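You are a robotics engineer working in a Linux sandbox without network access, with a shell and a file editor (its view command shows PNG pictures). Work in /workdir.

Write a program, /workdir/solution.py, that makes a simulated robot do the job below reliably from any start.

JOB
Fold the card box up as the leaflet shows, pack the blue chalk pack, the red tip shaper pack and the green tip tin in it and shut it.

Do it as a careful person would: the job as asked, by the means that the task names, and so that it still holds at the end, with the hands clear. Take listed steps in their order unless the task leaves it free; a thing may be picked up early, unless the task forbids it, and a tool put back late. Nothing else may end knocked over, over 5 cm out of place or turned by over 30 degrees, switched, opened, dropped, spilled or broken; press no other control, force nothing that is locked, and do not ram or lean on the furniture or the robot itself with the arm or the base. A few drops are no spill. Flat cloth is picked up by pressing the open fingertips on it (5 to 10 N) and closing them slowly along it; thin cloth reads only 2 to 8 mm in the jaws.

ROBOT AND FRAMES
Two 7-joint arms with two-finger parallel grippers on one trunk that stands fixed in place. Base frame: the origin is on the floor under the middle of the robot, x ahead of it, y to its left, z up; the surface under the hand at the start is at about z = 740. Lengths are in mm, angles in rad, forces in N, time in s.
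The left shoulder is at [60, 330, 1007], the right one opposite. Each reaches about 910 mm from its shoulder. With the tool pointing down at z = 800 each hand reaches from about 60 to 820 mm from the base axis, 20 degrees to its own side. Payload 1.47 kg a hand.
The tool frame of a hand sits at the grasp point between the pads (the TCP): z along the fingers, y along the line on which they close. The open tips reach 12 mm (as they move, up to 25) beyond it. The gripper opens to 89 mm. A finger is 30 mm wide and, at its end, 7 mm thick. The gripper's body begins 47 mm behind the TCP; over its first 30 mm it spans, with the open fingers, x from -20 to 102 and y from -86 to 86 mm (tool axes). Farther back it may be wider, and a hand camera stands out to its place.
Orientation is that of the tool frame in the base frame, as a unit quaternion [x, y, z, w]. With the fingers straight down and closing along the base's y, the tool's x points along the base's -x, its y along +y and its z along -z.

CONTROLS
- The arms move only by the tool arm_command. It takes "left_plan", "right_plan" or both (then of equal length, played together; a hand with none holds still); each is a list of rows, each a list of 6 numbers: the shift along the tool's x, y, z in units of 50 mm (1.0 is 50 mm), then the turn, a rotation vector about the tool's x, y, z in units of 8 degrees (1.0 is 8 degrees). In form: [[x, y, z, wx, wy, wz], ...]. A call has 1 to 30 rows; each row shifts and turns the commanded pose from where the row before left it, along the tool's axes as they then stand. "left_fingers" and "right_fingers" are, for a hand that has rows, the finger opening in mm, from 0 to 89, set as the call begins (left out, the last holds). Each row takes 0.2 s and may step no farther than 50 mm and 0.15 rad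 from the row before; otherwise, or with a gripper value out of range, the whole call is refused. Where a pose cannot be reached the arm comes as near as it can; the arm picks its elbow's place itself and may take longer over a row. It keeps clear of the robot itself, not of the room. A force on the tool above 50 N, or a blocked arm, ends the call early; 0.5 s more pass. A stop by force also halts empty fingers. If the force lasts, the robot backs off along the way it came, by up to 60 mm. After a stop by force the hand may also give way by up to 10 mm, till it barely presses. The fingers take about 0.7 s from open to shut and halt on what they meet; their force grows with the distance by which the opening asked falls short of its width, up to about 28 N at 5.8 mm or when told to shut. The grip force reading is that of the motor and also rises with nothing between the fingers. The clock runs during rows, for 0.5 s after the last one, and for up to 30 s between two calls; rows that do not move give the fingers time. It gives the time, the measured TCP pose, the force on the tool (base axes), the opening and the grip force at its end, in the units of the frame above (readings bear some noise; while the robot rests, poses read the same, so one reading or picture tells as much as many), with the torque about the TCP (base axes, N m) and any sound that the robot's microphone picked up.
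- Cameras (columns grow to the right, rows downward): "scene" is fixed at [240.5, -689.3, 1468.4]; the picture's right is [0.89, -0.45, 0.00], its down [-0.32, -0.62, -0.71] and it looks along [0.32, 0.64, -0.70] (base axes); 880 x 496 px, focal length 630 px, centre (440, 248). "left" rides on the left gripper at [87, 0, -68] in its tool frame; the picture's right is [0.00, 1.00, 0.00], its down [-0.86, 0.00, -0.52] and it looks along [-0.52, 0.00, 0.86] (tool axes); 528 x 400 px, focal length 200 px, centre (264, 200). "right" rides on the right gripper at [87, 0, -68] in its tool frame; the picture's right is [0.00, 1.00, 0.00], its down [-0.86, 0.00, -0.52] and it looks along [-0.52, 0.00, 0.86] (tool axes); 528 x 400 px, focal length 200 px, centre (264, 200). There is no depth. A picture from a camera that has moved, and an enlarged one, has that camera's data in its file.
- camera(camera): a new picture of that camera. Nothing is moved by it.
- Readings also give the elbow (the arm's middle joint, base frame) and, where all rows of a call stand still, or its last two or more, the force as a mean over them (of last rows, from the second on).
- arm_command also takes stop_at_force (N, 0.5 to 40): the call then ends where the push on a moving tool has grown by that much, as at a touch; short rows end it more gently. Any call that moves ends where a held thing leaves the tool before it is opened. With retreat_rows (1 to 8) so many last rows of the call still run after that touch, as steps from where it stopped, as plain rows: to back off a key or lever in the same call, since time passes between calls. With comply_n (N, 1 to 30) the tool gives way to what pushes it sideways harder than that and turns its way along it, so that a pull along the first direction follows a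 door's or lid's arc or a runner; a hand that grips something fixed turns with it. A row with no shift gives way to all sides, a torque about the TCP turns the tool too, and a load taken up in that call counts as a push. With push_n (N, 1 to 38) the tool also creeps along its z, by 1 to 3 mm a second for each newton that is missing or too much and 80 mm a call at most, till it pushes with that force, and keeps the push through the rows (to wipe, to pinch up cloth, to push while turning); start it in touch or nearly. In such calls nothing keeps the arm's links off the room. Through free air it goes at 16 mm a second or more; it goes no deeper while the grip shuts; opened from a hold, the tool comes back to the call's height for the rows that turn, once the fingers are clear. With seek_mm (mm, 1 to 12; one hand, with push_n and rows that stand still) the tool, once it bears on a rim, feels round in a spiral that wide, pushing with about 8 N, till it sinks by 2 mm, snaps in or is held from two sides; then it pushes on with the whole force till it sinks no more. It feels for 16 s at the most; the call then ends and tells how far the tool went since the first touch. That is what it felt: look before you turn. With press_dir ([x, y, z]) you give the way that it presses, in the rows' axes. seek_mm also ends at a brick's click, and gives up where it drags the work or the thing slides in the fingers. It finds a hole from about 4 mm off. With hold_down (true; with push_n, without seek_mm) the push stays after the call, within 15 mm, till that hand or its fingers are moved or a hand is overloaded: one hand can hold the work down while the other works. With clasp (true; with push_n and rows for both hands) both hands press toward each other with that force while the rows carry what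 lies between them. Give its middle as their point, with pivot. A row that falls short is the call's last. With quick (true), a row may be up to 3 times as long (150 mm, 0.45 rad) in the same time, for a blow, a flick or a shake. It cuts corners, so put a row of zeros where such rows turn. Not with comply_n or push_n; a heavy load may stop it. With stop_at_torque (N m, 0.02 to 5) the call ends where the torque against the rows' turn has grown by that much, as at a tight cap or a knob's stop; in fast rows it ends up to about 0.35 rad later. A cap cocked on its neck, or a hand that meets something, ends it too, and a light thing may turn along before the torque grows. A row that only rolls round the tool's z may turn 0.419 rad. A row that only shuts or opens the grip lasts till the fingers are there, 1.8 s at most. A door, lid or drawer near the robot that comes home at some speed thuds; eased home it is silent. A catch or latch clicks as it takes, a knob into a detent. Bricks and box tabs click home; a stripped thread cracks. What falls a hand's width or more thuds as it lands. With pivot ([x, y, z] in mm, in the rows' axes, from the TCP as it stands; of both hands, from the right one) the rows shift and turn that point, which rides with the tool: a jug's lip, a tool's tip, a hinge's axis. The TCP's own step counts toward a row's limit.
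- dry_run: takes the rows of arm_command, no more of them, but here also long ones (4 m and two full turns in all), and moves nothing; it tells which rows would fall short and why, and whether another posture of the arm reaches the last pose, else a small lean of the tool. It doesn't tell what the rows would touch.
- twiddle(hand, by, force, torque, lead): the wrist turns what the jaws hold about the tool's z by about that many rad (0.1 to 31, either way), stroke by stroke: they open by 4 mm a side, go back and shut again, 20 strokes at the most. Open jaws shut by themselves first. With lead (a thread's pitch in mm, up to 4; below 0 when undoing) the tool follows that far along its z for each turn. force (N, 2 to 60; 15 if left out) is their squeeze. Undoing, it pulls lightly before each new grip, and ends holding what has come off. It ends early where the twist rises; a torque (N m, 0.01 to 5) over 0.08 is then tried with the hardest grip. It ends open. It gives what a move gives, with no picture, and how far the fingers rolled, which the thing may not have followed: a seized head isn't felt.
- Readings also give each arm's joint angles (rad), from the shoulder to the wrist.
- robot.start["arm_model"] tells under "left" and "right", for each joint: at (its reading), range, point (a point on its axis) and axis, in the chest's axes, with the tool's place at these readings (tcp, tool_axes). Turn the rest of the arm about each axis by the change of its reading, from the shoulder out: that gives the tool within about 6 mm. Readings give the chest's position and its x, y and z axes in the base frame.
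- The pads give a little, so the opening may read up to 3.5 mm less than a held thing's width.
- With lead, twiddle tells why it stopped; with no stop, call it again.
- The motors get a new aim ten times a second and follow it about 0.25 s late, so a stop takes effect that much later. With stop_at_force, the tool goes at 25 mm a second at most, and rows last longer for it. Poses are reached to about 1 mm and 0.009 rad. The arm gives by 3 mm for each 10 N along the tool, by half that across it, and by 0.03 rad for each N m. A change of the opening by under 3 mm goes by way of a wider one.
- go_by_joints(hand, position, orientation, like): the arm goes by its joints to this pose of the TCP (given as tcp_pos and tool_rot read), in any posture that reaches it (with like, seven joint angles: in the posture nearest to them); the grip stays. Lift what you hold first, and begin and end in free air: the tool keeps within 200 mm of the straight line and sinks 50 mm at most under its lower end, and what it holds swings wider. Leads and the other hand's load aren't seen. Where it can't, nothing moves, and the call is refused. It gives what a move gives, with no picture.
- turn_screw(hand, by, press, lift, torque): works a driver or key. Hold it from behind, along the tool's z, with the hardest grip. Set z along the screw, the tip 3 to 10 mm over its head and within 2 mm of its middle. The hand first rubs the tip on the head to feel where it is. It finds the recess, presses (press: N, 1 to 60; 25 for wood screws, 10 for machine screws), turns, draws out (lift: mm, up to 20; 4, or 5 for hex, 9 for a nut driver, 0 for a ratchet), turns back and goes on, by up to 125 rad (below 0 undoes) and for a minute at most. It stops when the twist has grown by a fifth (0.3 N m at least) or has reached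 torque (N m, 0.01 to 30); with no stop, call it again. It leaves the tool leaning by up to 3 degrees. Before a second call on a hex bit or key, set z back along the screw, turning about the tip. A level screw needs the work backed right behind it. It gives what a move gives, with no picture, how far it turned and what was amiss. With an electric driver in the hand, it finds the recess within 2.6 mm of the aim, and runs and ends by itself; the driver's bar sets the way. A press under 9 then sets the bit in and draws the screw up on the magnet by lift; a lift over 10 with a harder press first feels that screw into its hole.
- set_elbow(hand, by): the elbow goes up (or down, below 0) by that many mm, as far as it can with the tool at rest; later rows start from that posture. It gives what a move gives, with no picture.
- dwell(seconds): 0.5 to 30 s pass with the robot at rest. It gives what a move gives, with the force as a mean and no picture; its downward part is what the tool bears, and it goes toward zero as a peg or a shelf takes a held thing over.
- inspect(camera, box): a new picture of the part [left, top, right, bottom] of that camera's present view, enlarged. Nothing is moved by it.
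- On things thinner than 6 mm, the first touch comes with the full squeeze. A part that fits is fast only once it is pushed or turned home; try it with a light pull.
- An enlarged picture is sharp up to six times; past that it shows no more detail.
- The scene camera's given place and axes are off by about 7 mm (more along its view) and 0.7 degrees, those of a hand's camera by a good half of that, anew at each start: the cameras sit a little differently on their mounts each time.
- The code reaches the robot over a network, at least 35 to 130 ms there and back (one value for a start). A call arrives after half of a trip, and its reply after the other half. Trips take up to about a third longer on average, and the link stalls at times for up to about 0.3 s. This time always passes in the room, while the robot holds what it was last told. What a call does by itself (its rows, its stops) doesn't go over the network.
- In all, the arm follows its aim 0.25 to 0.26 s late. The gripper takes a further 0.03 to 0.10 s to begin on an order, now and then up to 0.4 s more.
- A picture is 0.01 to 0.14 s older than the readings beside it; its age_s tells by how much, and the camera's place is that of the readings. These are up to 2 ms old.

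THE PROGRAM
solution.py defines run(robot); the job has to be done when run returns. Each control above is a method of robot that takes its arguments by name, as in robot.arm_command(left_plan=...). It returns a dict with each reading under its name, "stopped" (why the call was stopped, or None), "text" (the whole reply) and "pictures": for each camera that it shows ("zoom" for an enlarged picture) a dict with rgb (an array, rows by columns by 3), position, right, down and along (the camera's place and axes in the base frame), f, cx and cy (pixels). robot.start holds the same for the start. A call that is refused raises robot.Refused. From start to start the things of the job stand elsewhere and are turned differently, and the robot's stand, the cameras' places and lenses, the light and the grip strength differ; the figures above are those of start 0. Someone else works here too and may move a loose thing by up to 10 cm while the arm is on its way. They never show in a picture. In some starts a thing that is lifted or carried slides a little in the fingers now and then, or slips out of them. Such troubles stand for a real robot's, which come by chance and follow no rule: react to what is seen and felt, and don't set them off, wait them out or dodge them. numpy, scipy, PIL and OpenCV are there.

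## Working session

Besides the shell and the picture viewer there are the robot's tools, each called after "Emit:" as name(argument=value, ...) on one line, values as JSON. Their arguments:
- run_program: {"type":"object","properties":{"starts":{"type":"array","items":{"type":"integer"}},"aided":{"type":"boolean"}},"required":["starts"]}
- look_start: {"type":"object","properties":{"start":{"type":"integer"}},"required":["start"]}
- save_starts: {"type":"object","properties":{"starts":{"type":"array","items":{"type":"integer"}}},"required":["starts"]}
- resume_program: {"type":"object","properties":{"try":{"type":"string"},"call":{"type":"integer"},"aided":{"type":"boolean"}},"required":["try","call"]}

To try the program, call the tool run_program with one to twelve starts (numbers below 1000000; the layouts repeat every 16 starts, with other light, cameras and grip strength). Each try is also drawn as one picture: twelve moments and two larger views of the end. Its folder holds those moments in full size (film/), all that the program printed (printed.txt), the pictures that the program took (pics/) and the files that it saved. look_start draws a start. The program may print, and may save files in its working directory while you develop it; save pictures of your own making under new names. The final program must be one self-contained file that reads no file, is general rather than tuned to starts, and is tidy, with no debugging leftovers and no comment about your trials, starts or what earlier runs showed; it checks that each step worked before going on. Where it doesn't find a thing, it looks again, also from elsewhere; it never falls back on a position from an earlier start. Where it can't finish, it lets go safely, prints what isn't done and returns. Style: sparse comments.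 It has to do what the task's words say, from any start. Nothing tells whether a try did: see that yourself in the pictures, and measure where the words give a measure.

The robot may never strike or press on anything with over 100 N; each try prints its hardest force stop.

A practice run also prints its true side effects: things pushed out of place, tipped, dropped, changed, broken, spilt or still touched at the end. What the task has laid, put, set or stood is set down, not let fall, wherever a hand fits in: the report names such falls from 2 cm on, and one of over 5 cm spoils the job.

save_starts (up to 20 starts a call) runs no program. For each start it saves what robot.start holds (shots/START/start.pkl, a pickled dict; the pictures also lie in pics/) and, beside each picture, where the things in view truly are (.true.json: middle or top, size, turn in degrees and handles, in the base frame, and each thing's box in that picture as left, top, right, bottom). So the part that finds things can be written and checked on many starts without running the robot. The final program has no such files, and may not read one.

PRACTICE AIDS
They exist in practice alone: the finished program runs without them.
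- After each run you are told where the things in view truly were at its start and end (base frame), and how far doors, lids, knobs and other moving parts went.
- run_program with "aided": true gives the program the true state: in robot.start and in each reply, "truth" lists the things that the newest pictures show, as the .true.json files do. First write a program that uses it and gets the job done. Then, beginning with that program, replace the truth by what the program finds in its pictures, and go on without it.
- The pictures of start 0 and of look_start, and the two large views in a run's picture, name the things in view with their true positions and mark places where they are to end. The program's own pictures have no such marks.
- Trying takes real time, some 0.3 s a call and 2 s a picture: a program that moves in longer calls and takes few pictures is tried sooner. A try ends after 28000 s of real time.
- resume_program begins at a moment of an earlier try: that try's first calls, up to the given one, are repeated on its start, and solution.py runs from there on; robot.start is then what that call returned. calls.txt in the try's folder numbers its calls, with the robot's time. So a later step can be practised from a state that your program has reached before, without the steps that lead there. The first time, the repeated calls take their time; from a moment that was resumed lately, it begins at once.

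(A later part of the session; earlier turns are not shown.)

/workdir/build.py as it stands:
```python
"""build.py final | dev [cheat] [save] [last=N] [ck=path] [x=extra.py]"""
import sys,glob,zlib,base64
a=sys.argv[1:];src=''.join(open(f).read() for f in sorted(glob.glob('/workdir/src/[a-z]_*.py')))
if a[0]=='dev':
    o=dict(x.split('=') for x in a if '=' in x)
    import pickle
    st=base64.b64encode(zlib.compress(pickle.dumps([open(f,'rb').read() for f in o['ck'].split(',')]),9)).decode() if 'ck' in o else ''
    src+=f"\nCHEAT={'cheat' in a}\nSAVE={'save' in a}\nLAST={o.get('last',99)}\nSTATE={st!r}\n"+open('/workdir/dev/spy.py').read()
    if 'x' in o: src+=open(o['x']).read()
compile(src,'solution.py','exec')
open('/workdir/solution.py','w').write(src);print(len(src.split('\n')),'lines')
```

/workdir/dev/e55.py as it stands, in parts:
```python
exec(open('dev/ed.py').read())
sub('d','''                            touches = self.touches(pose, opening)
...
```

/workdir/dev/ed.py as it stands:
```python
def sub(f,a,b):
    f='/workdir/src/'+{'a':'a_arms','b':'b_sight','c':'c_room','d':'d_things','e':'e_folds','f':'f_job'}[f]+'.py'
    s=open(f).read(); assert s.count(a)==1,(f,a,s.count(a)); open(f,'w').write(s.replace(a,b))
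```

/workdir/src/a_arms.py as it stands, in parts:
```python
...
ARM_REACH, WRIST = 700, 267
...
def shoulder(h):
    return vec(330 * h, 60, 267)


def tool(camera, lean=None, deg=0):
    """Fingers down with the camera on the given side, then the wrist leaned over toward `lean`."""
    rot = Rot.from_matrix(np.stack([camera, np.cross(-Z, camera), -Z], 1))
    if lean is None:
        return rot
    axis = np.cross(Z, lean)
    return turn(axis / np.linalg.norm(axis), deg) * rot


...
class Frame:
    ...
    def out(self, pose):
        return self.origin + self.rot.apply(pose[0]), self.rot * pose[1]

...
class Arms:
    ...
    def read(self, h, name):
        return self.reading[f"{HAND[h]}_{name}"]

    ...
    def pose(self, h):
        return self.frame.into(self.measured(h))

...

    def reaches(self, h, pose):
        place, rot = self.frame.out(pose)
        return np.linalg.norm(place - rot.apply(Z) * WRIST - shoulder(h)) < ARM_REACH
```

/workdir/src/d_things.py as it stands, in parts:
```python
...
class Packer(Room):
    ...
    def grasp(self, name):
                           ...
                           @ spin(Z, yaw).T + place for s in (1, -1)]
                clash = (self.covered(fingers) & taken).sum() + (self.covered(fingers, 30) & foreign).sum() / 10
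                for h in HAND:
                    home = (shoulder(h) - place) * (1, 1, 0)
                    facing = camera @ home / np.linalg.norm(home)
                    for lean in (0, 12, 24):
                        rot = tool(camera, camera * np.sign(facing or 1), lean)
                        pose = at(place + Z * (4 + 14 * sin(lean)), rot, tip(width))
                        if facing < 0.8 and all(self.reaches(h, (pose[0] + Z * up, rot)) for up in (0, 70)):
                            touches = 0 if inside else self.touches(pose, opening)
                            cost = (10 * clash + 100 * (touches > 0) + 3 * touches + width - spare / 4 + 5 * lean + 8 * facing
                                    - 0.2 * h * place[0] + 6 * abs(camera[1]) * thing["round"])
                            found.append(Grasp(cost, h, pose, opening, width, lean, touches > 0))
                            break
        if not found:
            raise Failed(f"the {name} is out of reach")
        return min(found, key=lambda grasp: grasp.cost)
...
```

Emit:
run_program(starts=[128,130,137,140,144,153,202,21], aided=true)

```text
start 128: the program ran to its end; ended at 893 s after 522 calls; force stops 0; side effects: none; picture: runs/054_start128/film.png
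truly, at the start (base frame, mm): card box middle [521.0, -88.0, 741.0], turned 36.0 degrees; blue chalk pack middle [609.0, 143.0, 752.0], turned 163.0 degrees; card box inside top [520.0, -86.0, 743.0], turned 36.0 degrees; red tip shaper pack middle [686.0, 60.0, 750.0], turned -17.0 degrees; green tip tin middle [413.0, -307.0, 749.0], turned -142.0 degrees; card box right lid wing middle [498.0, 111.0, 741.0], turned to 0.0 degrees (shut 90.0, open 0.0); card box lid flap middle [374.0, 114.0, 741.0], turned to 0.0 degrees (shut 90.0, open 0.0); card box lid middle [420.0, 51.0, 741.0], turned to -0.0 degrees (shut 90.0, open 0.0); card box right back ear middle [557.0, 47.0, 741.0], turned to 0.0 degrees (shut 90.0, open 0.0); card box back wall middle [469.0, -16.0, 741.0], turned to -0.0 degrees (shut 90.0, open 0.0); card box left side middle [434.0, -151.0, 741.0], turned to 0.0 degrees (shut 90.0, open 0.0); card box left front ear middle [487.0, -224.0, 741.0], turned to -0.0 degrees (shut 90.0, open 0.0); card box left lid wing middle [339.0, -5.0, 741.0], turned to 0.0 degrees (shut 90.0, open 0.0); card box left back ear middle [382.0, -81.0, 741.0], turned to 0.0 degrees (shut 90.0, open 0.0); card box front wall middle [573.0, -159.0, 741.0], turned to -0.0 degrees (shut 90.0, open 0.0); card box right side middle [609.0, -24.0, 741.0], turned to 0.0 degrees (shut 90.0, open 0.0)
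truly, at the end (base frame, mm): card box middle [462.0, -23.0, 741.0], turned -93.0 degrees; blue chalk pack middle [589.0, 204.0, 752.0], turned 164.0 degrees; card box inside top [463.0, -23.0, 743.0], turned -93.0 degrees; red tip shaper pack middle [685.0, 188.0, 750.0], turned 0.0 degrees; green tip tin middle [413.0, -307.0, 749.0], turned -142.0 degrees; card box right lid wing middle [568.0, -110.0, 836.0], turned to 96.7 degrees (shut 90.0, open 0.0); card box left lid wing middle [578.0, 50.0, 836.0], turned to 95.9 degrees (shut 90.0, open 0.0); card box lid flap middle [604.0, -32.0, 896.0], turned to 59.2 degrees (shut 90.0, open 0.0); card box lid middle [586.0, -31.0, 827.0], turned to 18.9 degrees (shut 90.0, open 0.0); card box left side middle [467.0, 63.0, 763.0], turned to 90.4 degrees (shut 90.0, open 0.0); card box right side middle [457.0, -109.0, 763.0], turned to 91.6 degrees (shut 90.0, open 0.0); card box right back ear middle [521.0, -88.0, 762.0], turned to 89.7 degrees (shut 90.0, open 0.0); card box left back ear middle [529.0, 35.0, 763.0], turned to 88.6 degrees (shut 90.0, open 0.0); card box back wall middle [544.0, -28.0, 757.0], turned to 44.7 degrees (shut 90.0, open 0.0); card box wall top middle [398.0, -20.0, 785.0], turned to 81.7 degrees (shut 90.0, open 0.0); card box inner wall middle [402.0, -20.0, 764.0], turned to 97.2 degrees (shut 90.0, open 0.0)
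truly, parts that move: card box right lid wing turns from 90 (shut) to 0 (open) degrees: 0 at the start, -0.3 to 172 on the way, 96.7 at the end; card box lid flap turns from 90 (shut) to 0 (open) degrees: 0 at the start, 0 to 103.5 on the way, 59.2 at the end; card box lid turns from 90 (shut) to 0 (open) degrees: -0 at the start, -0.3 to 39.5 on the way, 18.9 at the end; card box right back ear turns from 90 (shut) to 0 (open) degrees: 0 at the start, -78.9 to 153.4 on the way, 89.7 at the end; card box back wall turns from 90 (shut) to 0 (open) degrees: -0 at the start, -1.2 to 90.7 on the way, 44.7 at the end; card box left side turns from 90 (shut) to 0 (open) degrees: 0 at the start, -0.1 to 160.9 on the way, 90.4 at the end; card box left front ear turns from 90 (shut) to 0 (open) degrees: -0 at the start, -78.9 to 148.4 on the way, 89.6 at the end; card box left lid wing turns from 90 (shut) to 0 (open) degrees: 0 at the start, -0.1 to 172 on the way, 95.9 at the end
FAILED 10 pack the things not all three things are in the box call 518
end step 10 calls 522 t 893s real 1365s

start 130: the program ran to its end; ended at 849 s after 465 calls; force stops 0; side effects: none; picture: runs/054_start130/film.png
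truly, at the start (base frame, mm): card box middle [566.0, -44.0, 741.0], turned -120.0 degrees; blue chalk pack middle [523.0, 148.0, 752.0], turned -53.0 degrees; card box inside top [567.0, -44.0, 743.0], turned -120.0 degrees; red tip shaper pack middle [529.0, 213.0, 750.0], turned 7.0 degrees; green tip tin middle [506.0, -253.0, 749.0], turned 109.0 degrees; card box right back ear middle [588.0, -181.0, 741.0], turned to 0.0 degrees (shut 90.0, open 0.0); card box right side middle [512.0, -137.0, 741.0], turned to 0.0 degrees (shut 90.0, open 0.0); card box right lid wing middle [668.0, -215.0, 741.0], turned to 0.0 degrees (shut 90.0, open 0.0); card box right front ear middle [434.0, -92.0, 741.0], turned to -0.0 degrees (shut 90.0, open 0.0); card box back wall middle [642.0, -87.0, 741.0], turned to 0.0 degrees (shut 90.0, open 0.0); screw-on tip middle [536.0, -475.0, 755.0], turned -90.0 degrees; cracked ferrule middle [583.0, -475.0, 759.0], turned -90.0 degrees; card box lid middle [714.0, -129.0, 741.0], turned to -0.0 degrees (shut 90.0, open 0.0); tip parts board middle [558.0, -500.0, 747.0], turned -90.0 degrees; card box front wall middle [489.0, 0.0, 741.0], turned to -0.0 degrees (shut 90.0, open 0.0); card box lid flap middle [783.0, -168.0, 741.0], turned to 0.0 degrees (shut 90.0, open 0.0)
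truly, at the end (base frame, mm): card box middle [452.0, 14.0, 741.0], turned -91.0 degrees; blue chalk pack middle [433.0, 218.0, 752.0], turned -53.0 degrees; card box inside top [454.0, 14.0, 743.0], turned -91.0 degrees; red tip shaper pack middle [529.0, 213.0, 750.0], turned 7.0 degrees; green tip tin middle [506.0, -253.0, 749.0], turned 109.0 degrees; card box right lid wing middle [566.0, -68.0, 835.0], turned to 96.0 degrees (shut 90.0, open 0.0); card box left lid wing middle [569.0, 93.0, 835.0], turned to 95.7 degrees (shut 90.0, open 0.0); card box lid flap middle [602.0, 12.0, 894.0], turned to 55.8 degrees (shut 90.0, open 0.0); card box left side middle [454.0, 100.0, 763.0], turned to 91.4 degrees (shut 90.0, open 0.0); card box right side middle [451.0, -72.0, 763.0], turned to 90.0 degrees (shut 90.0, open 0.0); card box lid middle [580.0, 12.0, 825.0], turned to 18.4 degrees (shut 90.0, open 0.0); card box right back ear middle [515.0, -49.0, 763.0], turned to 87.9 degrees (shut 90.0, open 0.0); card box left back ear middle [517.0, 75.0, 762.0], turned to 89.5 degrees (shut 90.0, open 0.0); card box wall top middle [389.0, 15.0, 785.0], turned to 82.5 degrees (shut 90.0, open 0.0); card box back wall middle [535.0, 13.0, 756.0], turned to 42.7 degrees (shut 90.0, open 0.0); card box inner wall middle [393.0, 15.0, 764.0], turned to 96.5 degrees (shut 90.0, open 0.0)
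truly, parts that move: card box right back ear turns from 90 (shut) to 0 (open) degrees: 0 at the start, -78.9 to 150.4 on the way, 87.9 at the end; card box right side turns from 90 (shut) to 0 (open) degrees: 0 at the start, -0.1 to 160.9 on the way, 90 at the end; card box right lid wing turns from 90 (shut) to 0 (open) degrees: 0 at the start, 0 to 172 on the way, 96 at the end; card box right front ear turns from 90 (shut) to 0 (open) degrees: -0 at the start, -78.9 to 144.7 on the way, 89.5 at the end; card box back wall turns from 90 (shut) to 0 (open) degrees: 0 at the start, -1.2 to 90.7 on the way, 42.7 at the end; card box lid turns from 90 (shut) to 0 (open) degrees: -0 at the start, -0.3 to 39.5 on the way, 18.4 at the end; card box front wall turns from 90 (shut) to 0 (open) degrees: -0 at the start, -0.2 to 90.7 on the way, 89.4 at the end; card box lid flap turns from 90 (shut) to 0 (open) degrees: 0 at the start, 0 to 98.7 on the way, 55.8 at the end
FAILED 10 pack the things not all three things are in the box call 461
end step 10 calls 465 t 849s real 1300s

start 137: the program ran to its end; ended at 890 s after 532 calls; force stops 0; side effects: none; picture: runs/054_start137/film.png
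truly, at the start (base frame, mm): card box middle [473.0, -139.0, 741.0], turned 29.0 degrees; blue chalk pack middle [628.0, 120.0, 752.0], turned 89.0 degrees; card box inside top [472.0, -138.0, 743.0], turned 29.0 degrees; red tip shaper pack middle [636.0, 235.0, 750.0], turned -56.0 degrees; green tip tin middle [563.0, -385.0, 749.0], turned -93.0 degrees; card box left front ear middle [423.0, -270.0, 741.0], turned to -0.0 degrees (shut 90.0, open 0.0); card box inner wall middle [540.0, -259.0, 741.0], turned to 0.0 degrees (shut 90.0, open 0.0); card box wall top middle [528.0, -238.0, 741.0], turned to -0.0 degrees (shut 90.0, open 0.0); card box front wall middle [516.0, -216.0, 741.0], turned to -0.0 degrees (shut 90.0, open 0.0); card box left side middle [379.0, -192.0, 741.0], turned to 0.0 degrees (shut 90.0, open 0.0); screw-on tip middle [486.0, -475.0, 755.0], turned -90.0 degrees; cracked ferrule middle [533.0, -475.0, 759.0], turned -90.0 degrees; tip parts board middle [508.0, -500.0, 747.0], turned -90.0 degrees; card box right front ear middle [612.0, -166.0, 741.0], turned to -0.0 degrees (shut 90.0, open 0.0); brass collar middle [486.0, -525.0, 753.0], turned -90.0 degrees; new ferrule middle [533.0, -525.0, 759.0], turned -90.0 degrees
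truly, at the end (base frame, mm): card box middle [455.0, 6.0, 741.0], turned -93.0 degrees; blue chalk pack middle [560.0, 219.0, 752.0], turned 90.0 degrees; card box inside top [457.0, 6.0, 743.0], turned -93.0 degrees; red tip shaper pack middle [636.0, 235.0, 750.0], turned -56.0 degrees; green tip tin middle [563.0, -385.0, 749.0], turned -93.0 degrees; card box right lid wing middle [568.0, -79.0, 835.0], turned to 96.7 degrees (shut 90.0, open 0.0); card box left lid wing middle [575.0, 81.0, 835.0], turned to 96.2 degrees (shut 90.0, open 0.0); card box lid flap middle [608.0, -1.0, 892.0], turned to 57.4 degrees (shut 90.0, open 0.0); card box left side middle [459.0, 92.0, 763.0], turned to 91.6 degrees (shut 90.0, open 0.0); card box lid middle [584.0, 0.0, 824.0], turned to 15.6 degrees (shut 90.0, open 0.0); card box right side middle [452.0, -80.0, 763.0], turned to 91.2 degrees (shut 90.0, open 0.0); card box right back ear middle [516.0, -58.0, 762.0], turned to 90.1 degrees (shut 90.0, open 0.0); card box left back ear middle [522.0, 65.0, 762.0], turned to 88.8 degrees (shut 90.0, open 0.0); card box back wall middle [537.0, 2.0, 756.0], turned to 43.8 degrees (shut 90.0, open 0.0); card box wall top middle [392.0, 9.0, 785.0], turned to 81.8 degrees (shut 90.0, open 0.0); card box inner wall middle [396.0, 9.0, 764.0], turned to 97.1 degrees (shut 90.0, open 0.0)
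truly, parts that move: card box left front ear turns from 90 (shut) to 0 (open) degrees: -0 at the start, -78.9 to 149.7 on the way, 89.6 at the end; card box inner wall turns from 90 (shut) to 0 (open) degrees: 0 at the start, 0 to 112 on the way, 97.1 at the end; card box wall top turns from 90 (shut) to 0 (open) degrees: -0 at the start, -0 to 99.3 on the way, 81.8 at the end; card box front wall turns from 90 (shut) to 0 (open) degrees: -0 at the start, -0.2 to 90.8 on the way, 89.4 at the end; card box left side turns from 90 (shut) to 0 (open) degrees: 0 at the start, 0 to 160.9 on the way, 91.6 at the end; card box right front ear turns from 90 (shut) to 0 (open) degrees: -0 at the start, -78.9 to 149.7 on the way, 89.6 at the end; card box right lid wing turns from 90 (shut) to 0 (open) degrees: 0 at the start, -0.2 to 172 on the way, 96.7 at the end; card box lid turns from 90 (shut) to 0 (open) degrees: -0 at the start, -0.3 to 35.1 on the way, 15.6 at the end
FAILED 10 pack the things not all three things are in the box call 528
end step 10 calls 532 t 890s real 1335s

start 140: the program ran to its end; ended at 881 s after 488 calls; force stops 0; side effects: none; picture: runs/054_start140/film.png
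truly, at the start (base frame, mm): card box middle [390.0, 30.0, 741.0], turned -95.0 degrees; blue chalk pack middle [337.0, 241.0, 752.0], turned 83.0 degrees; card box inside top [392.0, 30.0, 743.0], turned -95.0 degrees; red tip shaper pack middle [618.0, 190.0, 750.0], turned 16.0 degrees; green tip tin middle [413.0, -214.0, 749.0], turned 47.0 degrees; card box right back ear middle [467.0, -86.0, 741.0], turned to 0.0 degrees (shut 90.0, open 0.0); card box right side middle [380.0, -78.0, 741.0], turned to 0.0 degrees (shut 90.0, open 0.0); card box right lid wing middle [554.0, -84.0, 741.0], turned to 0.0 degrees (shut 90.0, open 0.0); card box back wall middle [478.0, 22.0, 741.0], turned to -0.0 degrees (shut 90.0, open 0.0); card box right front ear middle [290.0, -69.0, 741.0], turned to -0.0 degrees (shut 90.0, open 0.0); card box lid middle [561.0, 14.0, 741.0], turned to -0.0 degrees (shut 90.0, open 0.0); card box front wall middle [302.0, 38.0, 741.0], turned to -0.0 degrees (shut 90.0, open 0.0); card box lid flap middle [639.0, 7.0, 741.0], turned to 0.0 degrees (shut 90.0, open 0.0); card box wall top middle [278.0, 41.0, 741.0], turned to -0.0 degrees (shut 90.0, open 0.0); card box left side middle [400.0, 138.0, 741.0], turned to 0.0 degrees (shut 90.0, open 0.0); card box left back ear middle [488.0, 129.0, 741.0], turned to 0.0 degrees (shut 90.0, open 0.0)
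truly, at the end (base frame, mm): card box middle [453.0, -9.0, 741.0], turned -90.0 degrees; blue chalk pack middle [337.0, 241.0, 752.0], turned 83.0 degrees; card box inside top [455.0, -9.0, 743.0], turned -90.0 degrees; red tip shaper pack middle [618.0, 190.0, 750.0], turned 16.0 degrees; green tip tin middle [508.0, -244.0, 749.0], turned 50.0 degrees; card box left lid wing middle [570.0, 72.0, 834.0], turned to 95.9 degrees (shut 90.0, open 0.0); card box right lid wing middle [571.0, -89.0, 834.0], turned to 96.3 degrees (shut 90.0, open 0.0); card box lid flap middle [606.0, -8.0, 891.0], turned to 60.6 degrees (shut 90.0, open 0.0); card box right side middle [453.0, -95.0, 763.0], turned to 90.5 degrees (shut 90.0, open 0.0); card box left side middle [452.0, 77.0, 763.0], turned to 90.9 degrees (shut 90.0, open 0.0); card box lid middle [583.0, -8.0, 824.0], turned to 15.1 degrees (shut 90.0, open 0.0); card box right back ear middle [517.0, -71.0, 763.0], turned to 87.3 degrees (shut 90.0, open 0.0); card box left back ear middle [517.0, 53.0, 763.0], turned to 87.7 degrees (shut 90.0, open 0.0); card box wall top middle [389.0, -9.0, 785.0], turned to 81.8 degrees (shut 90.0, open 0.0); card box back wall middle [535.0, -9.0, 756.0], turned to 43.5 degrees (shut 90.0, open 0.0); card box inner wall middle [393.0, -9.0, 764.0], turned to 97.2 degrees (shut 90.0, open 0.0)
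truly, parts that move: card box right back ear turns from 90 (shut) to 0 (open) degrees: 0 at the start, -78.9 to 149.1 on the way, 87.3 at the end; card box right side turns from 90 (shut) to 0 (open) degrees: 0 at the start, -0.1 to 160.6 on the way, 90.5 at the end; card box right lid wing turns from 90 (shut) to 0 (open) degrees: 0 at the start, 0 to 172 on the way, 96.3 at the end; card box back wall turns from 90 (shut) to 0 (open) degrees: -0 at the start, -1.2 to 47.2 on the way, 43.5 at the end; card box right front ear turns from 90 (shut) to 0 (open) degrees: -0 at the start, -78.9 to 148.4 on the way, 89.6 at the end; card box lid turns from 90 (shut) to 0 (open) degrees: -0 at the start, -0.2 to 33.3 on the way, 15.1 at the end; card box front wall turns from 90 (shut) to 0 (open) degrees: -0 at the start, -0 to 90.7 on the way, 89.4 at the end; card box lid flap turns from 90 (shut) to 0 (open) degrees: 0 at the start, 0 to 105.6 on the way, 60.6 at the end
FAILED 10 pack the things not all three things are in the box call 484
end step 10 calls 488 t 881s real 1291s

start 144: the program ran to its end; ended at 910 s after 509 calls; force stops 0; side effects: none; picture: runs/054_start144/film.png
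truly, at the start (base frame, mm): card box middle [521.0, -88.0, 741.0], turned 36.0 degrees; blue chalk pack middle [609.0, 143.0, 752.0], turned 163.0 degrees; card box inside top [520.0, -86.0, 743.0], turned 36.0 degrees; red tip shaper pack middle [686.0, 60.0, 750.0], turned -17.0 degrees; green tip tin middle [413.0, -307.0, 749.0], turned -142.0 degrees; card box right lid wing middle [498.0, 111.0, 741.0], turned to 0.0 degrees (shut 90.0, open 0.0); card box lid flap middle [374.0, 114.0, 741.0], turned to 0.0 degrees (shut 90.0, open 0.0); card box lid middle [420.0, 51.0, 741.0], turned to -0.0 degrees (shut 90.0, open 0.0); card box right back ear middle [557.0, 47.0, 741.0], turned to 0.0 degrees (shut 90.0, open 0.0); card box back wall middle [469.0, -16.0, 741.0], turned to -0.0 degrees (shut 90.0, open 0.0); card box left lid wing middle [339.0, -5.0, 741.0], turned to 0.0 degrees (shut 90.0, open 0.0); card box left back ear middle [382.0, -81.0, 741.0], turned to 0.0 degrees (shut 90.0, open 0.0); card box left side middle [434.0, -151.0, 741.0], turned to 0.0 degrees (shut 90.0, open 0.0); card box right side middle [609.0, -24.0, 741.0], turned to 0.0 degrees (shut 90.0, open 0.0); card box left front ear middle [487.0, -224.0, 741.0], turned to -0.0 degrees (shut 90.0, open 0.0); card box front wall middle [573.0, -159.0, 741.0], turned to -0.0 degrees (shut 90.0, open 0.0)
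truly, at the end (base frame, mm): card box middle [459.0, -24.0, 741.0], turned -90.0 degrees; blue chalk pack middle [596.0, 203.0, 752.0], turned 164.0 degrees; card box inside top [461.0, -24.0, 743.0], turned -90.0 degrees; red tip shaper pack middle [686.0, 188.0, 750.0], turned 0.0 degrees; green tip tin middle [413.0, -307.0, 749.0], turned -142.0 degrees; card box right lid wing middle [574.0, -105.0, 836.0], turned to 96.4 degrees (shut 90.0, open 0.0); card box left lid wing middle [574.0, 56.0, 836.0], turned to 95.3 degrees (shut 90.0, open 0.0); card box lid flap middle [608.0, -25.0, 893.0], turned to 61.6 degrees (shut 90.0, open 0.0); card box right side middle [459.0, -110.0, 763.0], turned to 91.6 degrees (shut 90.0, open 0.0); card box left side middle [459.0, 62.0, 763.0], turned to 90.4 degrees (shut 90.0, open 0.0); card box lid middle [587.0, -24.0, 825.0], turned to 15.7 degrees (shut 90.0, open 0.0); card box right back ear middle [523.0, -86.0, 762.0], turned to 88.8 degrees (shut 90.0, open 0.0); card box left back ear middle [524.0, 38.0, 763.0], turned to 87.0 degrees (shut 90.0, open 0.0); card box back wall middle [541.0, -24.0, 757.0], turned to 44.7 degrees (shut 90.0, open 0.0); card box wall top middle [396.0, -24.0, 785.0], turned to 81.4 degrees (shut 90.0, open 0.0); card box inner wall middle [399.0, -24.0, 764.0], turned to 97.5 degrees (shut 90.0, open 0.0)
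truly, parts that move: card box right lid wing turns from 90 (shut) to 0 (open) degrees: 0 at the start, -0.3 to 172 on the way, 96.4 at the end; card box lid flap turns from 90 (shut) to 0 (open) degrees: 0 at the start, 0 to 107.7 on the way, 61.6 at the end; card box lid turns from 90 (shut) to 0 (open) degrees: -0 at the start, -0.3 to 34.7 on the way, 15.7 at the end; card box right back ear turns from 90 (shut) to 0 (open) degrees: 0 at the start, -78.9 to 151.8 on the way, 88.8 at the end; card box back wall turns from 90 (shut) to 0 (open) degrees: -0 at the start, -1.2 to 48.5 on the way, 44.7 at the end; card box left lid wing turns from 90 (shut) to 0 (open) degrees: 0 at the start, -0.6 to 172 on the way, 95.3 at the end; card box left back ear turns from 90 (shut) to 0 (open) degrees: 0 at the start, -78.9 to 148.4 on the way, 87 at the end; card box left side turns from 90 (shut) to 0 (open) degrees: 0 at the start, -0.1 to 160.8 on the way, 90.4 at the end
FAILED 10 pack the things not all three things are in the box call 505
end step 10 calls 509 t 910s real 1359s

start 153: the program ran to its end; ended at 879 s after 496 calls; force stops 0; side effects: none; picture: runs/054_start153/film.png
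truly, at the start (base frame, mm): card box middle [473.0, -139.0, 741.0], turned 29.0 degrees; blue chalk pack middle [628.0, 120.0, 752.0], turned 89.0 degrees; card box inside top [472.0, -138.0, 743.0], turned 29.0 degrees; red tip shaper pack middle [636.0, 235.0, 750.0], turned -56.0 degrees; green tip tin middle [563.0, -385.0, 749.0], turned -93.0 degrees; card box right lid wing middle [474.0, 61.0, 741.0], turned to 0.0 degrees (shut 90.0, open 0.0); card box lid flap middle [352.0, 79.0, 741.0], turned to 0.0 degrees (shut 90.0, open 0.0); card box lid middle [390.0, 11.0, 741.0], turned to -0.0 degrees (shut 90.0, open 0.0); card box left front ear middle [423.0, -270.0, 741.0], turned to -0.0 degrees (shut 90.0, open 0.0); card box left side middle [379.0, -192.0, 741.0], turned to 0.0 degrees (shut 90.0, open 0.0); card box right back ear middle [525.0, -10.0, 741.0], turned to 0.0 degrees (shut 90.0, open 0.0); card box back wall middle [430.0, -62.0, 741.0], turned to -0.0 degrees (shut 90.0, open 0.0); card box front wall middle [516.0, -216.0, 741.0], turned to -0.0 degrees (shut 90.0, open 0.0); card box wall top middle [528.0, -238.0, 741.0], turned to -0.0 degrees (shut 90.0, open 0.0); card box left back ear middle [336.0, -115.0, 741.0], turned to 0.0 degrees (shut 90.0, open 0.0); card box inner wall middle [540.0, -259.0, 741.0], turned to 0.0 degrees (shut 90.0, open 0.0)
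truly, at the end (base frame, mm): card box middle [452.0, 6.0, 741.0], turned -90.0 degrees; blue chalk pack middle [555.0, 223.0, 752.0], turned 89.0 degrees; card box inside top [454.0, 6.0, 743.0], turned -90.0 degrees; red tip shaper pack middle [636.0, 235.0, 750.0], turned -56.0 degrees; green tip tin middle [563.0, -385.0, 749.0], turned -93.0 degrees; card box left lid wing middle [564.0, 86.0, 836.0], turned to 96.3 degrees (shut 90.0, open 0.0); card box right lid wing middle [564.0, -75.0, 836.0], turned to 96.6 degrees (shut 90.0, open 0.0); card box lid flap middle [595.0, 5.0, 896.0], turned to 62.5 degrees (shut 90.0, open 0.0); card box left side middle [452.0, 92.0, 763.0], turned to 91.6 degrees (shut 90.0, open 0.0); card box right side middle [452.0, -80.0, 763.0], turned to 90.2 degrees (shut 90.0, open 0.0); card box lid middle [577.0, 6.0, 827.0], turned to 18.2 degrees (shut 90.0, open 0.0); card box right back ear middle [514.0, -56.0, 763.0], turned to 91.3 degrees (shut 90.0, open 0.0); card box left back ear middle [515.0, 67.0, 762.0], turned to 91.6 degrees (shut 90.0, open 0.0); card box back wall middle [534.0, 6.0, 757.0], turned to 45.0 degrees (shut 90.0, open 0.0); card box wall top middle [389.0, 6.0, 785.0], turned to 81.8 degrees (shut 90.0, open 0.0); card box inner wall middle [392.0, 6.0, 764.0], turned to 97.1 degrees (shut 90.0, open 0.0)
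truly, parts that move: card box right lid wing turns from 90 (shut) to 0 (open) degrees: 0 at the start, -0.2 to 172 on the way, 96.6 at the end; card box lid flap turns from 90 (shut) to 0 (open) degrees: 0 at the start, 0 to 109.2 on the way, 62.5 at the end; card box lid turns from 90 (shut) to 0 (open) degrees: -0 at the start, -0.3 to 39.1 on the way, 18.2 at the end; card box left front ear turns from 90 (shut) to 0 (open) degrees: -0 at the start, -78.9 to 151.3 on the way, 89.6 at the end; card box left side turns from 90 (shut) to 0 (open) degrees: 0 at the start, 0 to 160.8 on the way, 91.6 at the end; card box right back ear turns from 90 (shut) to 0 (open) degrees: 0 at the start, -78.9 to 155.2 on the way, 91.3 at the end; card box back wall turns from 90 (shut) to 0 (open) degrees: -0 at the start, -1.2 to 90.8 on the way, 45 at the end; card box front wall turns from 90 (shut) to 0 (open) degrees: -0 at the start, -0.2 to 90.7 on the way, 89.4 at the end
FAILED 10 pack the things not all three things are in the box call 492
end step 10 calls 496 t 879s real 1331s

start 202: the program ran to its end; ended at 866 s after 464 calls; force stops 0; side effects: none; picture: runs/054_start202/film.png
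truly, at the start (base frame, mm): card box middle [592.0, -70.0, 741.0], turned -63.0 degrees; blue chalk pack middle [565.0, 193.0, 752.0], turned -69.0 degrees; card box inside top [593.0, -69.0, 743.0], turned -63.0 degrees; red tip shaper pack middle [471.0, 209.0, 750.0], turned -54.0 degrees; green tip tin middle [646.0, -301.0, 749.0], turned 81.0 degrees; card box right front ear middle [560.0, -207.0, 741.0], turned to -0.0 degrees (shut 90.0, open 0.0); card box right side middle [641.0, -166.0, 741.0], turned to 0.0 degrees (shut 90.0, open 0.0); card box right back ear middle [719.0, -126.0, 741.0], turned to 0.0 degrees (shut 90.0, open 0.0); card box front wall middle [513.0, -109.0, 741.0], turned to -0.0 degrees (shut 90.0, open 0.0); card box wall top middle [491.0, -121.0, 741.0], turned to -0.0 degrees (shut 90.0, open 0.0); card box inner wall middle [469.0, -132.0, 741.0], turned to 0.0 degrees (shut 90.0, open 0.0); card box back wall middle [671.0, -30.0, 741.0], turned to -0.0 degrees (shut 90.0, open 0.0); card box left side middle [543.0, 27.0, 741.0], turned to 0.0 degrees (shut 90.0, open 0.0); card box left front ear middle [463.0, -14.0, 741.0], turned to -0.0 degrees (shut 90.0, open 0.0); card box right lid wing middle [791.0, -79.0, 741.0], turned to 0.0 degrees (shut 90.0, open 0.0); cracked ferrule middle [633.0, -475.0, 759.0], turned -90.0 degrees
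truly, at the end (base frame, mm): card box middle [477.0, -16.0, 741.0], turned -90.0 degrees; blue chalk pack middle [565.0, 193.0, 752.0], turned -69.0 degrees; card box inside top [478.0, -16.0, 743.0], turned -90.0 degrees; red tip shaper pack middle [471.0, 209.0, 750.0], turned -54.0 degrees; green tip tin middle [646.0, -301.0, 749.0], turned 81.0 degrees; card box left lid wing middle [589.0, 64.0, 836.0], turned to 95.7 degrees (shut 90.0, open 0.0); card box right lid wing middle [590.0, -96.0, 836.0], turned to 96.3 degrees (shut 90.0, open 0.0); card box lid flap middle [621.0, -16.0, 895.0], turned to 60.7 degrees (shut 90.0, open 0.0); card box left side middle [476.0, 70.0, 763.0], turned to 90.1 degrees (shut 90.0, open 0.0); card box right side middle [477.0, -102.0, 763.0], turned to 91.3 degrees (shut 90.0, open 0.0); card box lid middle [602.0, -16.0, 826.0], turned to 18.8 degrees (shut 90.0, open 0.0); card box left back ear middle [541.0, 46.0, 763.0], turned to 88.0 degrees (shut 90.0, open 0.0); card box right back ear middle [540.0, -78.0, 762.0], turned to 89.3 degrees (shut 90.0, open 0.0); card box back wall middle [559.0, -16.0, 757.0], turned to 44.1 degrees (shut 90.0, open 0.0); card box wall top middle [413.0, -17.0, 785.0], turned to 81.7 degrees (shut 90.0, open 0.0); card box inner wall middle [417.0, -17.0, 764.0], turned to 97.2 degrees (shut 90.0, open 0.0)
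truly, parts that move: card box right front ear turns from 90 (shut) to 0 (open) degrees: -0 at the start, -78.9 to 148.9 on the way, 89.6 at the end; card box right side turns from 90 (shut) to 0 (open) degrees: 0 at the start, 0 to 160.8 on the way, 91.3 at the end; card box right back ear turns from 90 (shut) to 0 (open) degrees: 0 at the start, -78.9 to 152.5 on the way, 89.3 at the end; card box front wall turns from 90 (shut) to 0 (open) degrees: -0 at the start, -0.2 to 90.7 on the way, 89.4 at the end; card box wall top turns from 90 (shut) to 0 (open) degrees: -0 at the start, -0 to 98.2 on the way, 81.7 at the end; card box inner wall turns from 90 (shut) to 0 (open) degrees: 0 at the start, 0 to 111.2 on the way, 97.2 at the end; card box back wall turns from 90 (shut) to 0 (open) degrees: -0 at the start, -1.2 to 90.7 on the way, 44.1 at the end; card box left side turns from 90 (shut) to 0 (open) degrees: 0 at the start, -0.1 to 160.8 on the way, 90.1 at the end
FAILED 10 pack the things not all three things are in the box call 460
end step 10 calls 464 t 866s real 1272s

start 21: the program ran to its end; ended at 878 s after 502 calls; force stops 0; side effects: none; picture: runs/054_start21/film.png
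truly, at the start (base frame, mm): card box middle [532.0, -31.0, 741.0], turned -111.0 degrees; blue chalk pack middle [534.0, 220.0, 752.0], turned -111.0 degrees; card box inside top [534.0, -31.0, 743.0], turned -111.0 degrees; red tip shaper pack middle [737.0, 153.0, 750.0], turned -128.0 degrees; green tip tin middle [572.0, -231.0, 749.0], turned -48.0 degrees; card box right side middle [493.0, -132.0, 741.0], turned to 0.0 degrees (shut 90.0, open 0.0); card box right front ear middle [409.0, -99.0, 741.0], turned to -0.0 degrees (shut 90.0, open 0.0); card box right back ear middle [575.0, -163.0, 741.0], turned to 0.0 degrees (shut 90.0, open 0.0); card box front wall middle [450.0, 1.0, 741.0], turned to -0.0 degrees (shut 90.0, open 0.0); card box wall top middle [427.0, 10.0, 741.0], turned to -0.0 degrees (shut 90.0, open 0.0); card box inner wall middle [404.0, 19.0, 741.0], turned to -0.0 degrees (shut 90.0, open 0.0); card box back wall middle [614.0, -63.0, 741.0], turned to -0.0 degrees (shut 90.0, open 0.0); card box left front ear middle [487.0, 103.0, 741.0], turned to -0.0 degrees (shut 90.0, open 0.0); card box right lid wing middle [659.0, -185.0, 741.0], turned to 0.0 degrees (shut 90.0, open 0.0); card box left side middle [571.0, 70.0, 741.0], turned to 0.0 degrees (shut 90.0, open 0.0); card box lid middle [692.0, -93.0, 741.0], turned to -0.0 degrees (shut 90.0, open 0.0)
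truly, at the end (base frame, mm): card box middle [478.0, 7.0, 741.0], turned -90.0 degrees; blue chalk pack middle [534.0, 220.0, 752.0], turned -111.0 degrees; card box inside top [479.0, 7.0, 743.0], turned -90.0 degrees; red tip shaper pack middle [713.0, 233.0, 750.0], turned -128.0 degrees; green tip tin middle [572.0, -231.0, 749.0], turned -48.0 degrees; card box right lid wing middle [593.0, -73.0, 835.0], turned to 95.8 degrees (shut 90.0, open 0.0); card box left lid wing middle [593.0, 87.0, 835.0], turned to 95.7 degrees (shut 90.0, open 0.0); card box lid flap middle [627.0, 7.0, 894.0], turned to 56.8 degrees (shut 90.0, open 0.0); card box right side middle [478.0, -80.0, 763.0], turned to 90.5 degrees (shut 90.0, open 0.0); card box left side middle [478.0, 93.0, 763.0], turned to 90.1 degrees (shut 90.0, open 0.0); card box lid middle [606.0, 7.0, 825.0], turned to 18.3 degrees (shut 90.0, open 0.0); card box right back ear middle [542.0, -55.0, 763.0], turned to 86.8 degrees (shut 90.0, open 0.0); card box left back ear middle [542.0, 69.0, 763.0], turned to 87.9 degrees (shut 90.0, open 0.0); card box wall top middle [414.0, 7.0, 785.0], turned to 83.1 degrees (shut 90.0, open 0.0); card box back wall middle [560.0, 7.0, 756.0], turned to 42.8 degrees (shut 90.0, open 0.0); card box inner wall middle [418.0, 7.0, 764.0], turned to 95.8 degrees (shut 90.0, open 0.0)
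truly, parts that move: card box right side turns from 90 (shut) to 0 (open) degrees: 0 at the start, 0 to 161 on the way, 90.5 at the end; card box right front ear turns from 90 (shut) to 0 (open) degrees: -0 at the start, -78.9 to 149.1 on the way, 89.6 at the end; card box right back ear turns from 90 (shut) to 0 (open) degrees: 0 at the start, -78.9 to 148.7 on the way, 86.8 at the end; card box front wall turns from 90 (shut) to 0 (open) degrees: -0 at the start, -0.2 to 90.7 on the way, 89.4 at the end; card box wall top turns from 90 (shut) to 0 (open) degrees: -0 at the start, -0 to 98.5 on the way, 83.1 at the end; card box inner wall turns from 90 (shut) to 0 (open) degrees: -0 at the start, -0 to 110.8 on the way, 95.8 at the end; card box back wall turns from 90 (shut) to 0 (open) degrees: -0 at the start, -1.2 to 90.7 on the way, 42.8 at the end; card box left front ear turns from 90 (shut) to 0 (open) degrees: -0 at the start, -78.9 to 147.8 on the way, 89.6 at the end
FAILED 10 pack the things not all three things are in the box call 498
end step 10 calls 502 t 878s real 1317s
```

```bash
cd /workdir; sed -n '/STEP 10 /,$p' runs/054_start202/log.txt | head -40 | cut -c1-170; sed -n 80,140p dev/spy.py; ls runs/054_start202 | head -40
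```

```text
STEP 10 pack the things
338 723s pinch_front<steer: R(95,-63,109) F(0,-0,0) w36 | b(-0,0,-1)
339 724s pinch_front<steer: R(64,-64,48) F(-0,0,-0) w36 | b(-0,0,-1)
340 726s grip<pinch_front: R(65,-64,48) F(0,0,-0) w10 | b(-0,0,-1)
341 727s pinch_front<steer: R(65,-64,48) F(1,-2,8) w10 | b(-1,0,-1)
342 728s steer<square: R(63,-41,47) F(-1,0,2) w10 | b(-2,23,-1)
343 730s grip<unpinch_front: R(64,-41,47) F(-0,-1,1) w30 | b(-2,23,-1)
344 731s unpinch_front<steer: R(90,-42,101) F(-0,-0,0) w30 | b(-2,23,-1)
345 735s home<look: R(190,55,210) F(0,-1,1) w0 L(-190,55,210) F(-0,-1,-1) w0 | b(-2,23,-1)
346 736s look<look: | b(-2,23,-1)
LOOK 348 0.94 (17,477,-0) err(1.2,-0.5,-0.1) 0.6s
349 738s withdraw<pack: R(191,33,261) F(0,-0,-1) w0 | b(-1,0,0)
350 739s rise<withdraw: R(191,33,260) F(0,-1,0) w0 | b(-1,0,0)
351 740s withdraw<pack: L(-188,31,261) F(0,-0,-0) w0 | b(-1,0,0)
352 741s rise<withdraw: L(-188,32,261) F(-1,-0,0) w0 | b(-1,0,0)
353 743s home<look: R(191,56,210) F(0,-0,0) w0 L(-190,55,210) F(0,1,-0) w0 | b(-1,0,0)
354 744s look<look: | b(-1,0,0)
LOOK 356 0.90 (18,476,0) err(1.5,-0.9,0.3) 1.0s
357 747s withdraw<pack: R(191,54,260) F(1,0,-1) w0 | b(-2,1,-0)
358 748s rise<withdraw: R(191,54,260) F(1,-0,0) w0 | b(-2,1,-0)
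359 749s withdraw<pack: L(-190,56,259) F(1,1,1) w0 | b(-2,1,-0)
360 750s rise<withdraw: L(-190,56,259) F(0,1,0) w0 | b(-2,1,-0)
361 752s home<look: R(190,56,210) F(0,0,0) w0 L(-189,55,210) F(0,0,-0) w0 | b(-2,1,-0)
362 754s look<look: | b(-2,1,-0)
LOOK 364 0.88 (18,477,0) err(1.6,-0.5,0.4) 0.9s
365 756s withdraw<pack: R(190,54,261) F(-0,0,0) w0 | b(-2,0,-0)
366 757s rise<withdraw: R(190,54,260) F(0,-0,-1) w0 | b(-2,0,-0)
367 758s withdraw<pack: L(-190,56,260) F(-0,0,-0) w0 | b(-2,0,-0)
368 759s rise<withdraw: L(-189,56,260) F(-1,-0,-0) w0 | b(-2,0,-0)
369 761s home<look: R(190,55,210) F(0,0,1) w0 L(-190,56,210) F(0,-0,1) w0 | b(-2,0,-0)
370 762s look<look: | b(-2,0,-0)
LOOK 372 0.91 (18,476,0) err(1.6,-0.6,0.3) 0.8s
373 765s withdraw<pack: L(-190,56,260) F(0,1,-0) w0 | b(-2,1,-0)
374 766s rise<withdraw: L(-190,57,260) F(-0,2,1) w0 | b(-2,1,-0)
375 767s withdraw<pack: R(190,54,260) F(-0,-0,-0) w0 | b(-2,1,-0)
376 768s rise<withdraw: R(190,54,260) F(0,-1,-0) w0 | b(-2,1,-0)
377 770s home<look: R(191,55,210) F(0,1,1) w0 L(-190,54,210) F(1,-0,0) w0 | b(-2,1,-0)
378 772s look<look: | b(-2,1,-0)
LOOK 380 0.89 (18,476,0) err(1.8,-0.7,0.3) 0.8s
381 774s withdraw<pack: R(190,54,260) F(1,0,0) w0 | b(-2,1,-0)
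    if CHEAT and st:
        got, share = {k: st[k] for k in got}, 1
    return got, share
_spot = Room.spot
def spot(self, name, views, near=None):
    got = _spot(self, name, views, near); t = SPY.T.get(name)
    pickle.dump(([v.raw for v in views], name, t, got), open(f'thing_{SPY.n:04d}_{name[:3]}.pkl', 'wb')) if SAVE else None
    o = f"THING {SPY.n} {name[:4]} n={len(views)} " + (f"({got['u']:.0f},{got['v']:.0f},{got['yaw']:.0f}) {got['size'] if got['size'] != THINGS[name] else ''}" if got else 'none')
    if got and t: o += f" err({got['u'] + t['centre'][1]:.1f},{got['v'] - t['centre'][0]:.1f},{wrap(got['yaw'] - t['yaw'] - 90, 180) * (name != TIN):.0f})"
    say(o)
    return got
Room.spot = spot
def run(robot):
    global SPY
    SPY = Spy(robot, 0); t0 = time.time(); k0, st = 0, None
    if 'left_tcp_pos' not in robot.start: SPY.start = robot.dwell(seconds=0.5); SPY.n += 1; SPY.take(SPY.start)
    if STATE:
        cks = [pickle.loads(c) for c in pickle.loads(zlib.decompress(base64.b64decode(STATE)))]; t = SPY.true()
        def far(c):
            if t is None: return abs(c[2].get('time', 0) - SPY.start['time_s'])
            return np.hypot(c[2]['box']['u'] - t['u'], c[2]['box']['v'] - t['v']) + sum(abs(c[2]['box'][a] - t[a]) for a in ('front', 'back', 'left side')) + abs(c[2].get('time', 0) - SPY.start['time_s']) / 10
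        k0, n, st = min(cks, key=far); SPY.n += n; st.pop('time', 0); print('ck', k0, n)
    job = SPY.job = Job(SPY)
    if st:
        for a, x in st.items(): setattr(job, a, x)
        job.grid = plan_view([], None, 0)[1]; job.table, job.room = job.table.astype(np.float32), job.room.astype(np.float32)
        job.frame = Frame.flat(job.box)
    _look = job.look
    def look(*a, **kw):
        r = _look(*a, **kw); checkpoint(job, k); return r
    job.look = look
    for k, (what, step) in enumerate(STEPS):
        if k < k0: continue
        if k > LAST: break
        say('STEP', k, what); checkpoint(job, k)
        try:
            step(job)
            if k == 0:
                t = SPY.true()
                say('SURVEY edge', job.edge, [round(float(job.box[a] - (t[a] if t else 0)), 1) for a in ('u', 'v', 'yaw')])
        except (Failed, robot.Refused) as error:
            print('FAILED', k, what, error, 'call', SPY.n); job.withdraw(); break
        except Exception:
            print('CRASH', k, traceback.format_exc()[-700:]); break
    print(f'end step {k} calls {SPY.n} t {SPY.t:.0f}s real {time.time() - t0:.0f}s')
calls.txt
ck_00_0.pkl
ck_01_19.pkl
ck_01_28.pkl
ck_01_37.pkl
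ck_02_37.pkl
ck_02_58.pkl
ck_02_79.pkl
ck_03_119.pkl
ck_03_79.pkl
ck_03_99.pkl
ck_04_119.pkl
ck_04_130.pkl
ck_04_146.pkl
ck_05_146.pkl
ck_05_157.pkl
ck_05_191.pkl
ck_06_191.pkl
ck_06_208.pkl
ck_06_225.pkl
ck_07_225.pkl
ck_07_245.pkl
ck_08_245.pkl
ck_08_256.pkl
ck_08_278.pkl
ck_08_305.pkl
ck_09_305.pkl
ck_09_321.pkl
ck_09_337.pkl
ck_10_337.pkl
ck_10_348.pkl
ck_10_356.pkl
ck_10_364.pkl
ck_10_372.pkl
ck_10_380.pkl
ck_10_388.pkl
ck_10_396.pkl
ck_10_404.pkl
ck_10_412.pkl
ck_10_420.pkl
```

```bash
cd /workdir; cat > dev/e56.py <<'EOF'
exec(open('dev/ed.py').read())
sub('a','''
    def reaches(self, h, pose):
        place, rot = self.frame.out(pose)
        return np.linalg.norm(place - rot.apply(Z) * WRIST - shoulder(h)) < ARM_REACH
''','')
sub('a','''def tool(camera, lean''','''def reaches(h, pose):
    return np.linalg.norm(pose[0] - pose[1].apply(Z) * WRIST - shoulder(h)) < ARM_REACH


def tool(camera, lean''')
sub('d','self.reaches(','reaches(')
sub('f','self.reaches(','reaches(')
EOF
python3 dev/e56.py; grep -n "reaches" src/*; python3 build.py dev ck=runs/054_start202/ck_10_337.pkl; sed -n 335,339p runs/054_start202/calls.txt | cut -c1-150
```

```text
src/a_arms.py:56:def reaches(h, pose):
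src/b_sight.py:222:def fit_rim(views, state, spread, reaches=(8, 4, 2.5), calibrate=False):
src/b_sight.py:240:    for reach in reaches:
src/d_things.py:56:                        if facing < 0.8 and all(reaches(h, (pose[0] + Z * up, rot)) for up in (0, 70)):
src/f_job.py:56:                        self.table[self.cell(pose[0])] > 16 and reaches(h, pose) for h, pose in zip(HAND, poses)):
1590 lines
335 718.4 s dwell
336 718.5 s camera
337 718.6 s camera
338 723.2 s arm_command
339 724.2 s arm_command
```

```bash
cd /workdir; sed -i 's/def reaches(h, pose)/def in_reach(h, pose)/' src/a_arms.py; sed -i 's/all(reaches(h,/all(in_reach(h,/' src/d_things.py; sed -i 's/and reaches(h, pose)/and in_reach(h, pose)/' src/f_job.py; python3 build.py dev ck=runs/054_start202/ck_10_337.pkl
```

```text
1590 lines
```

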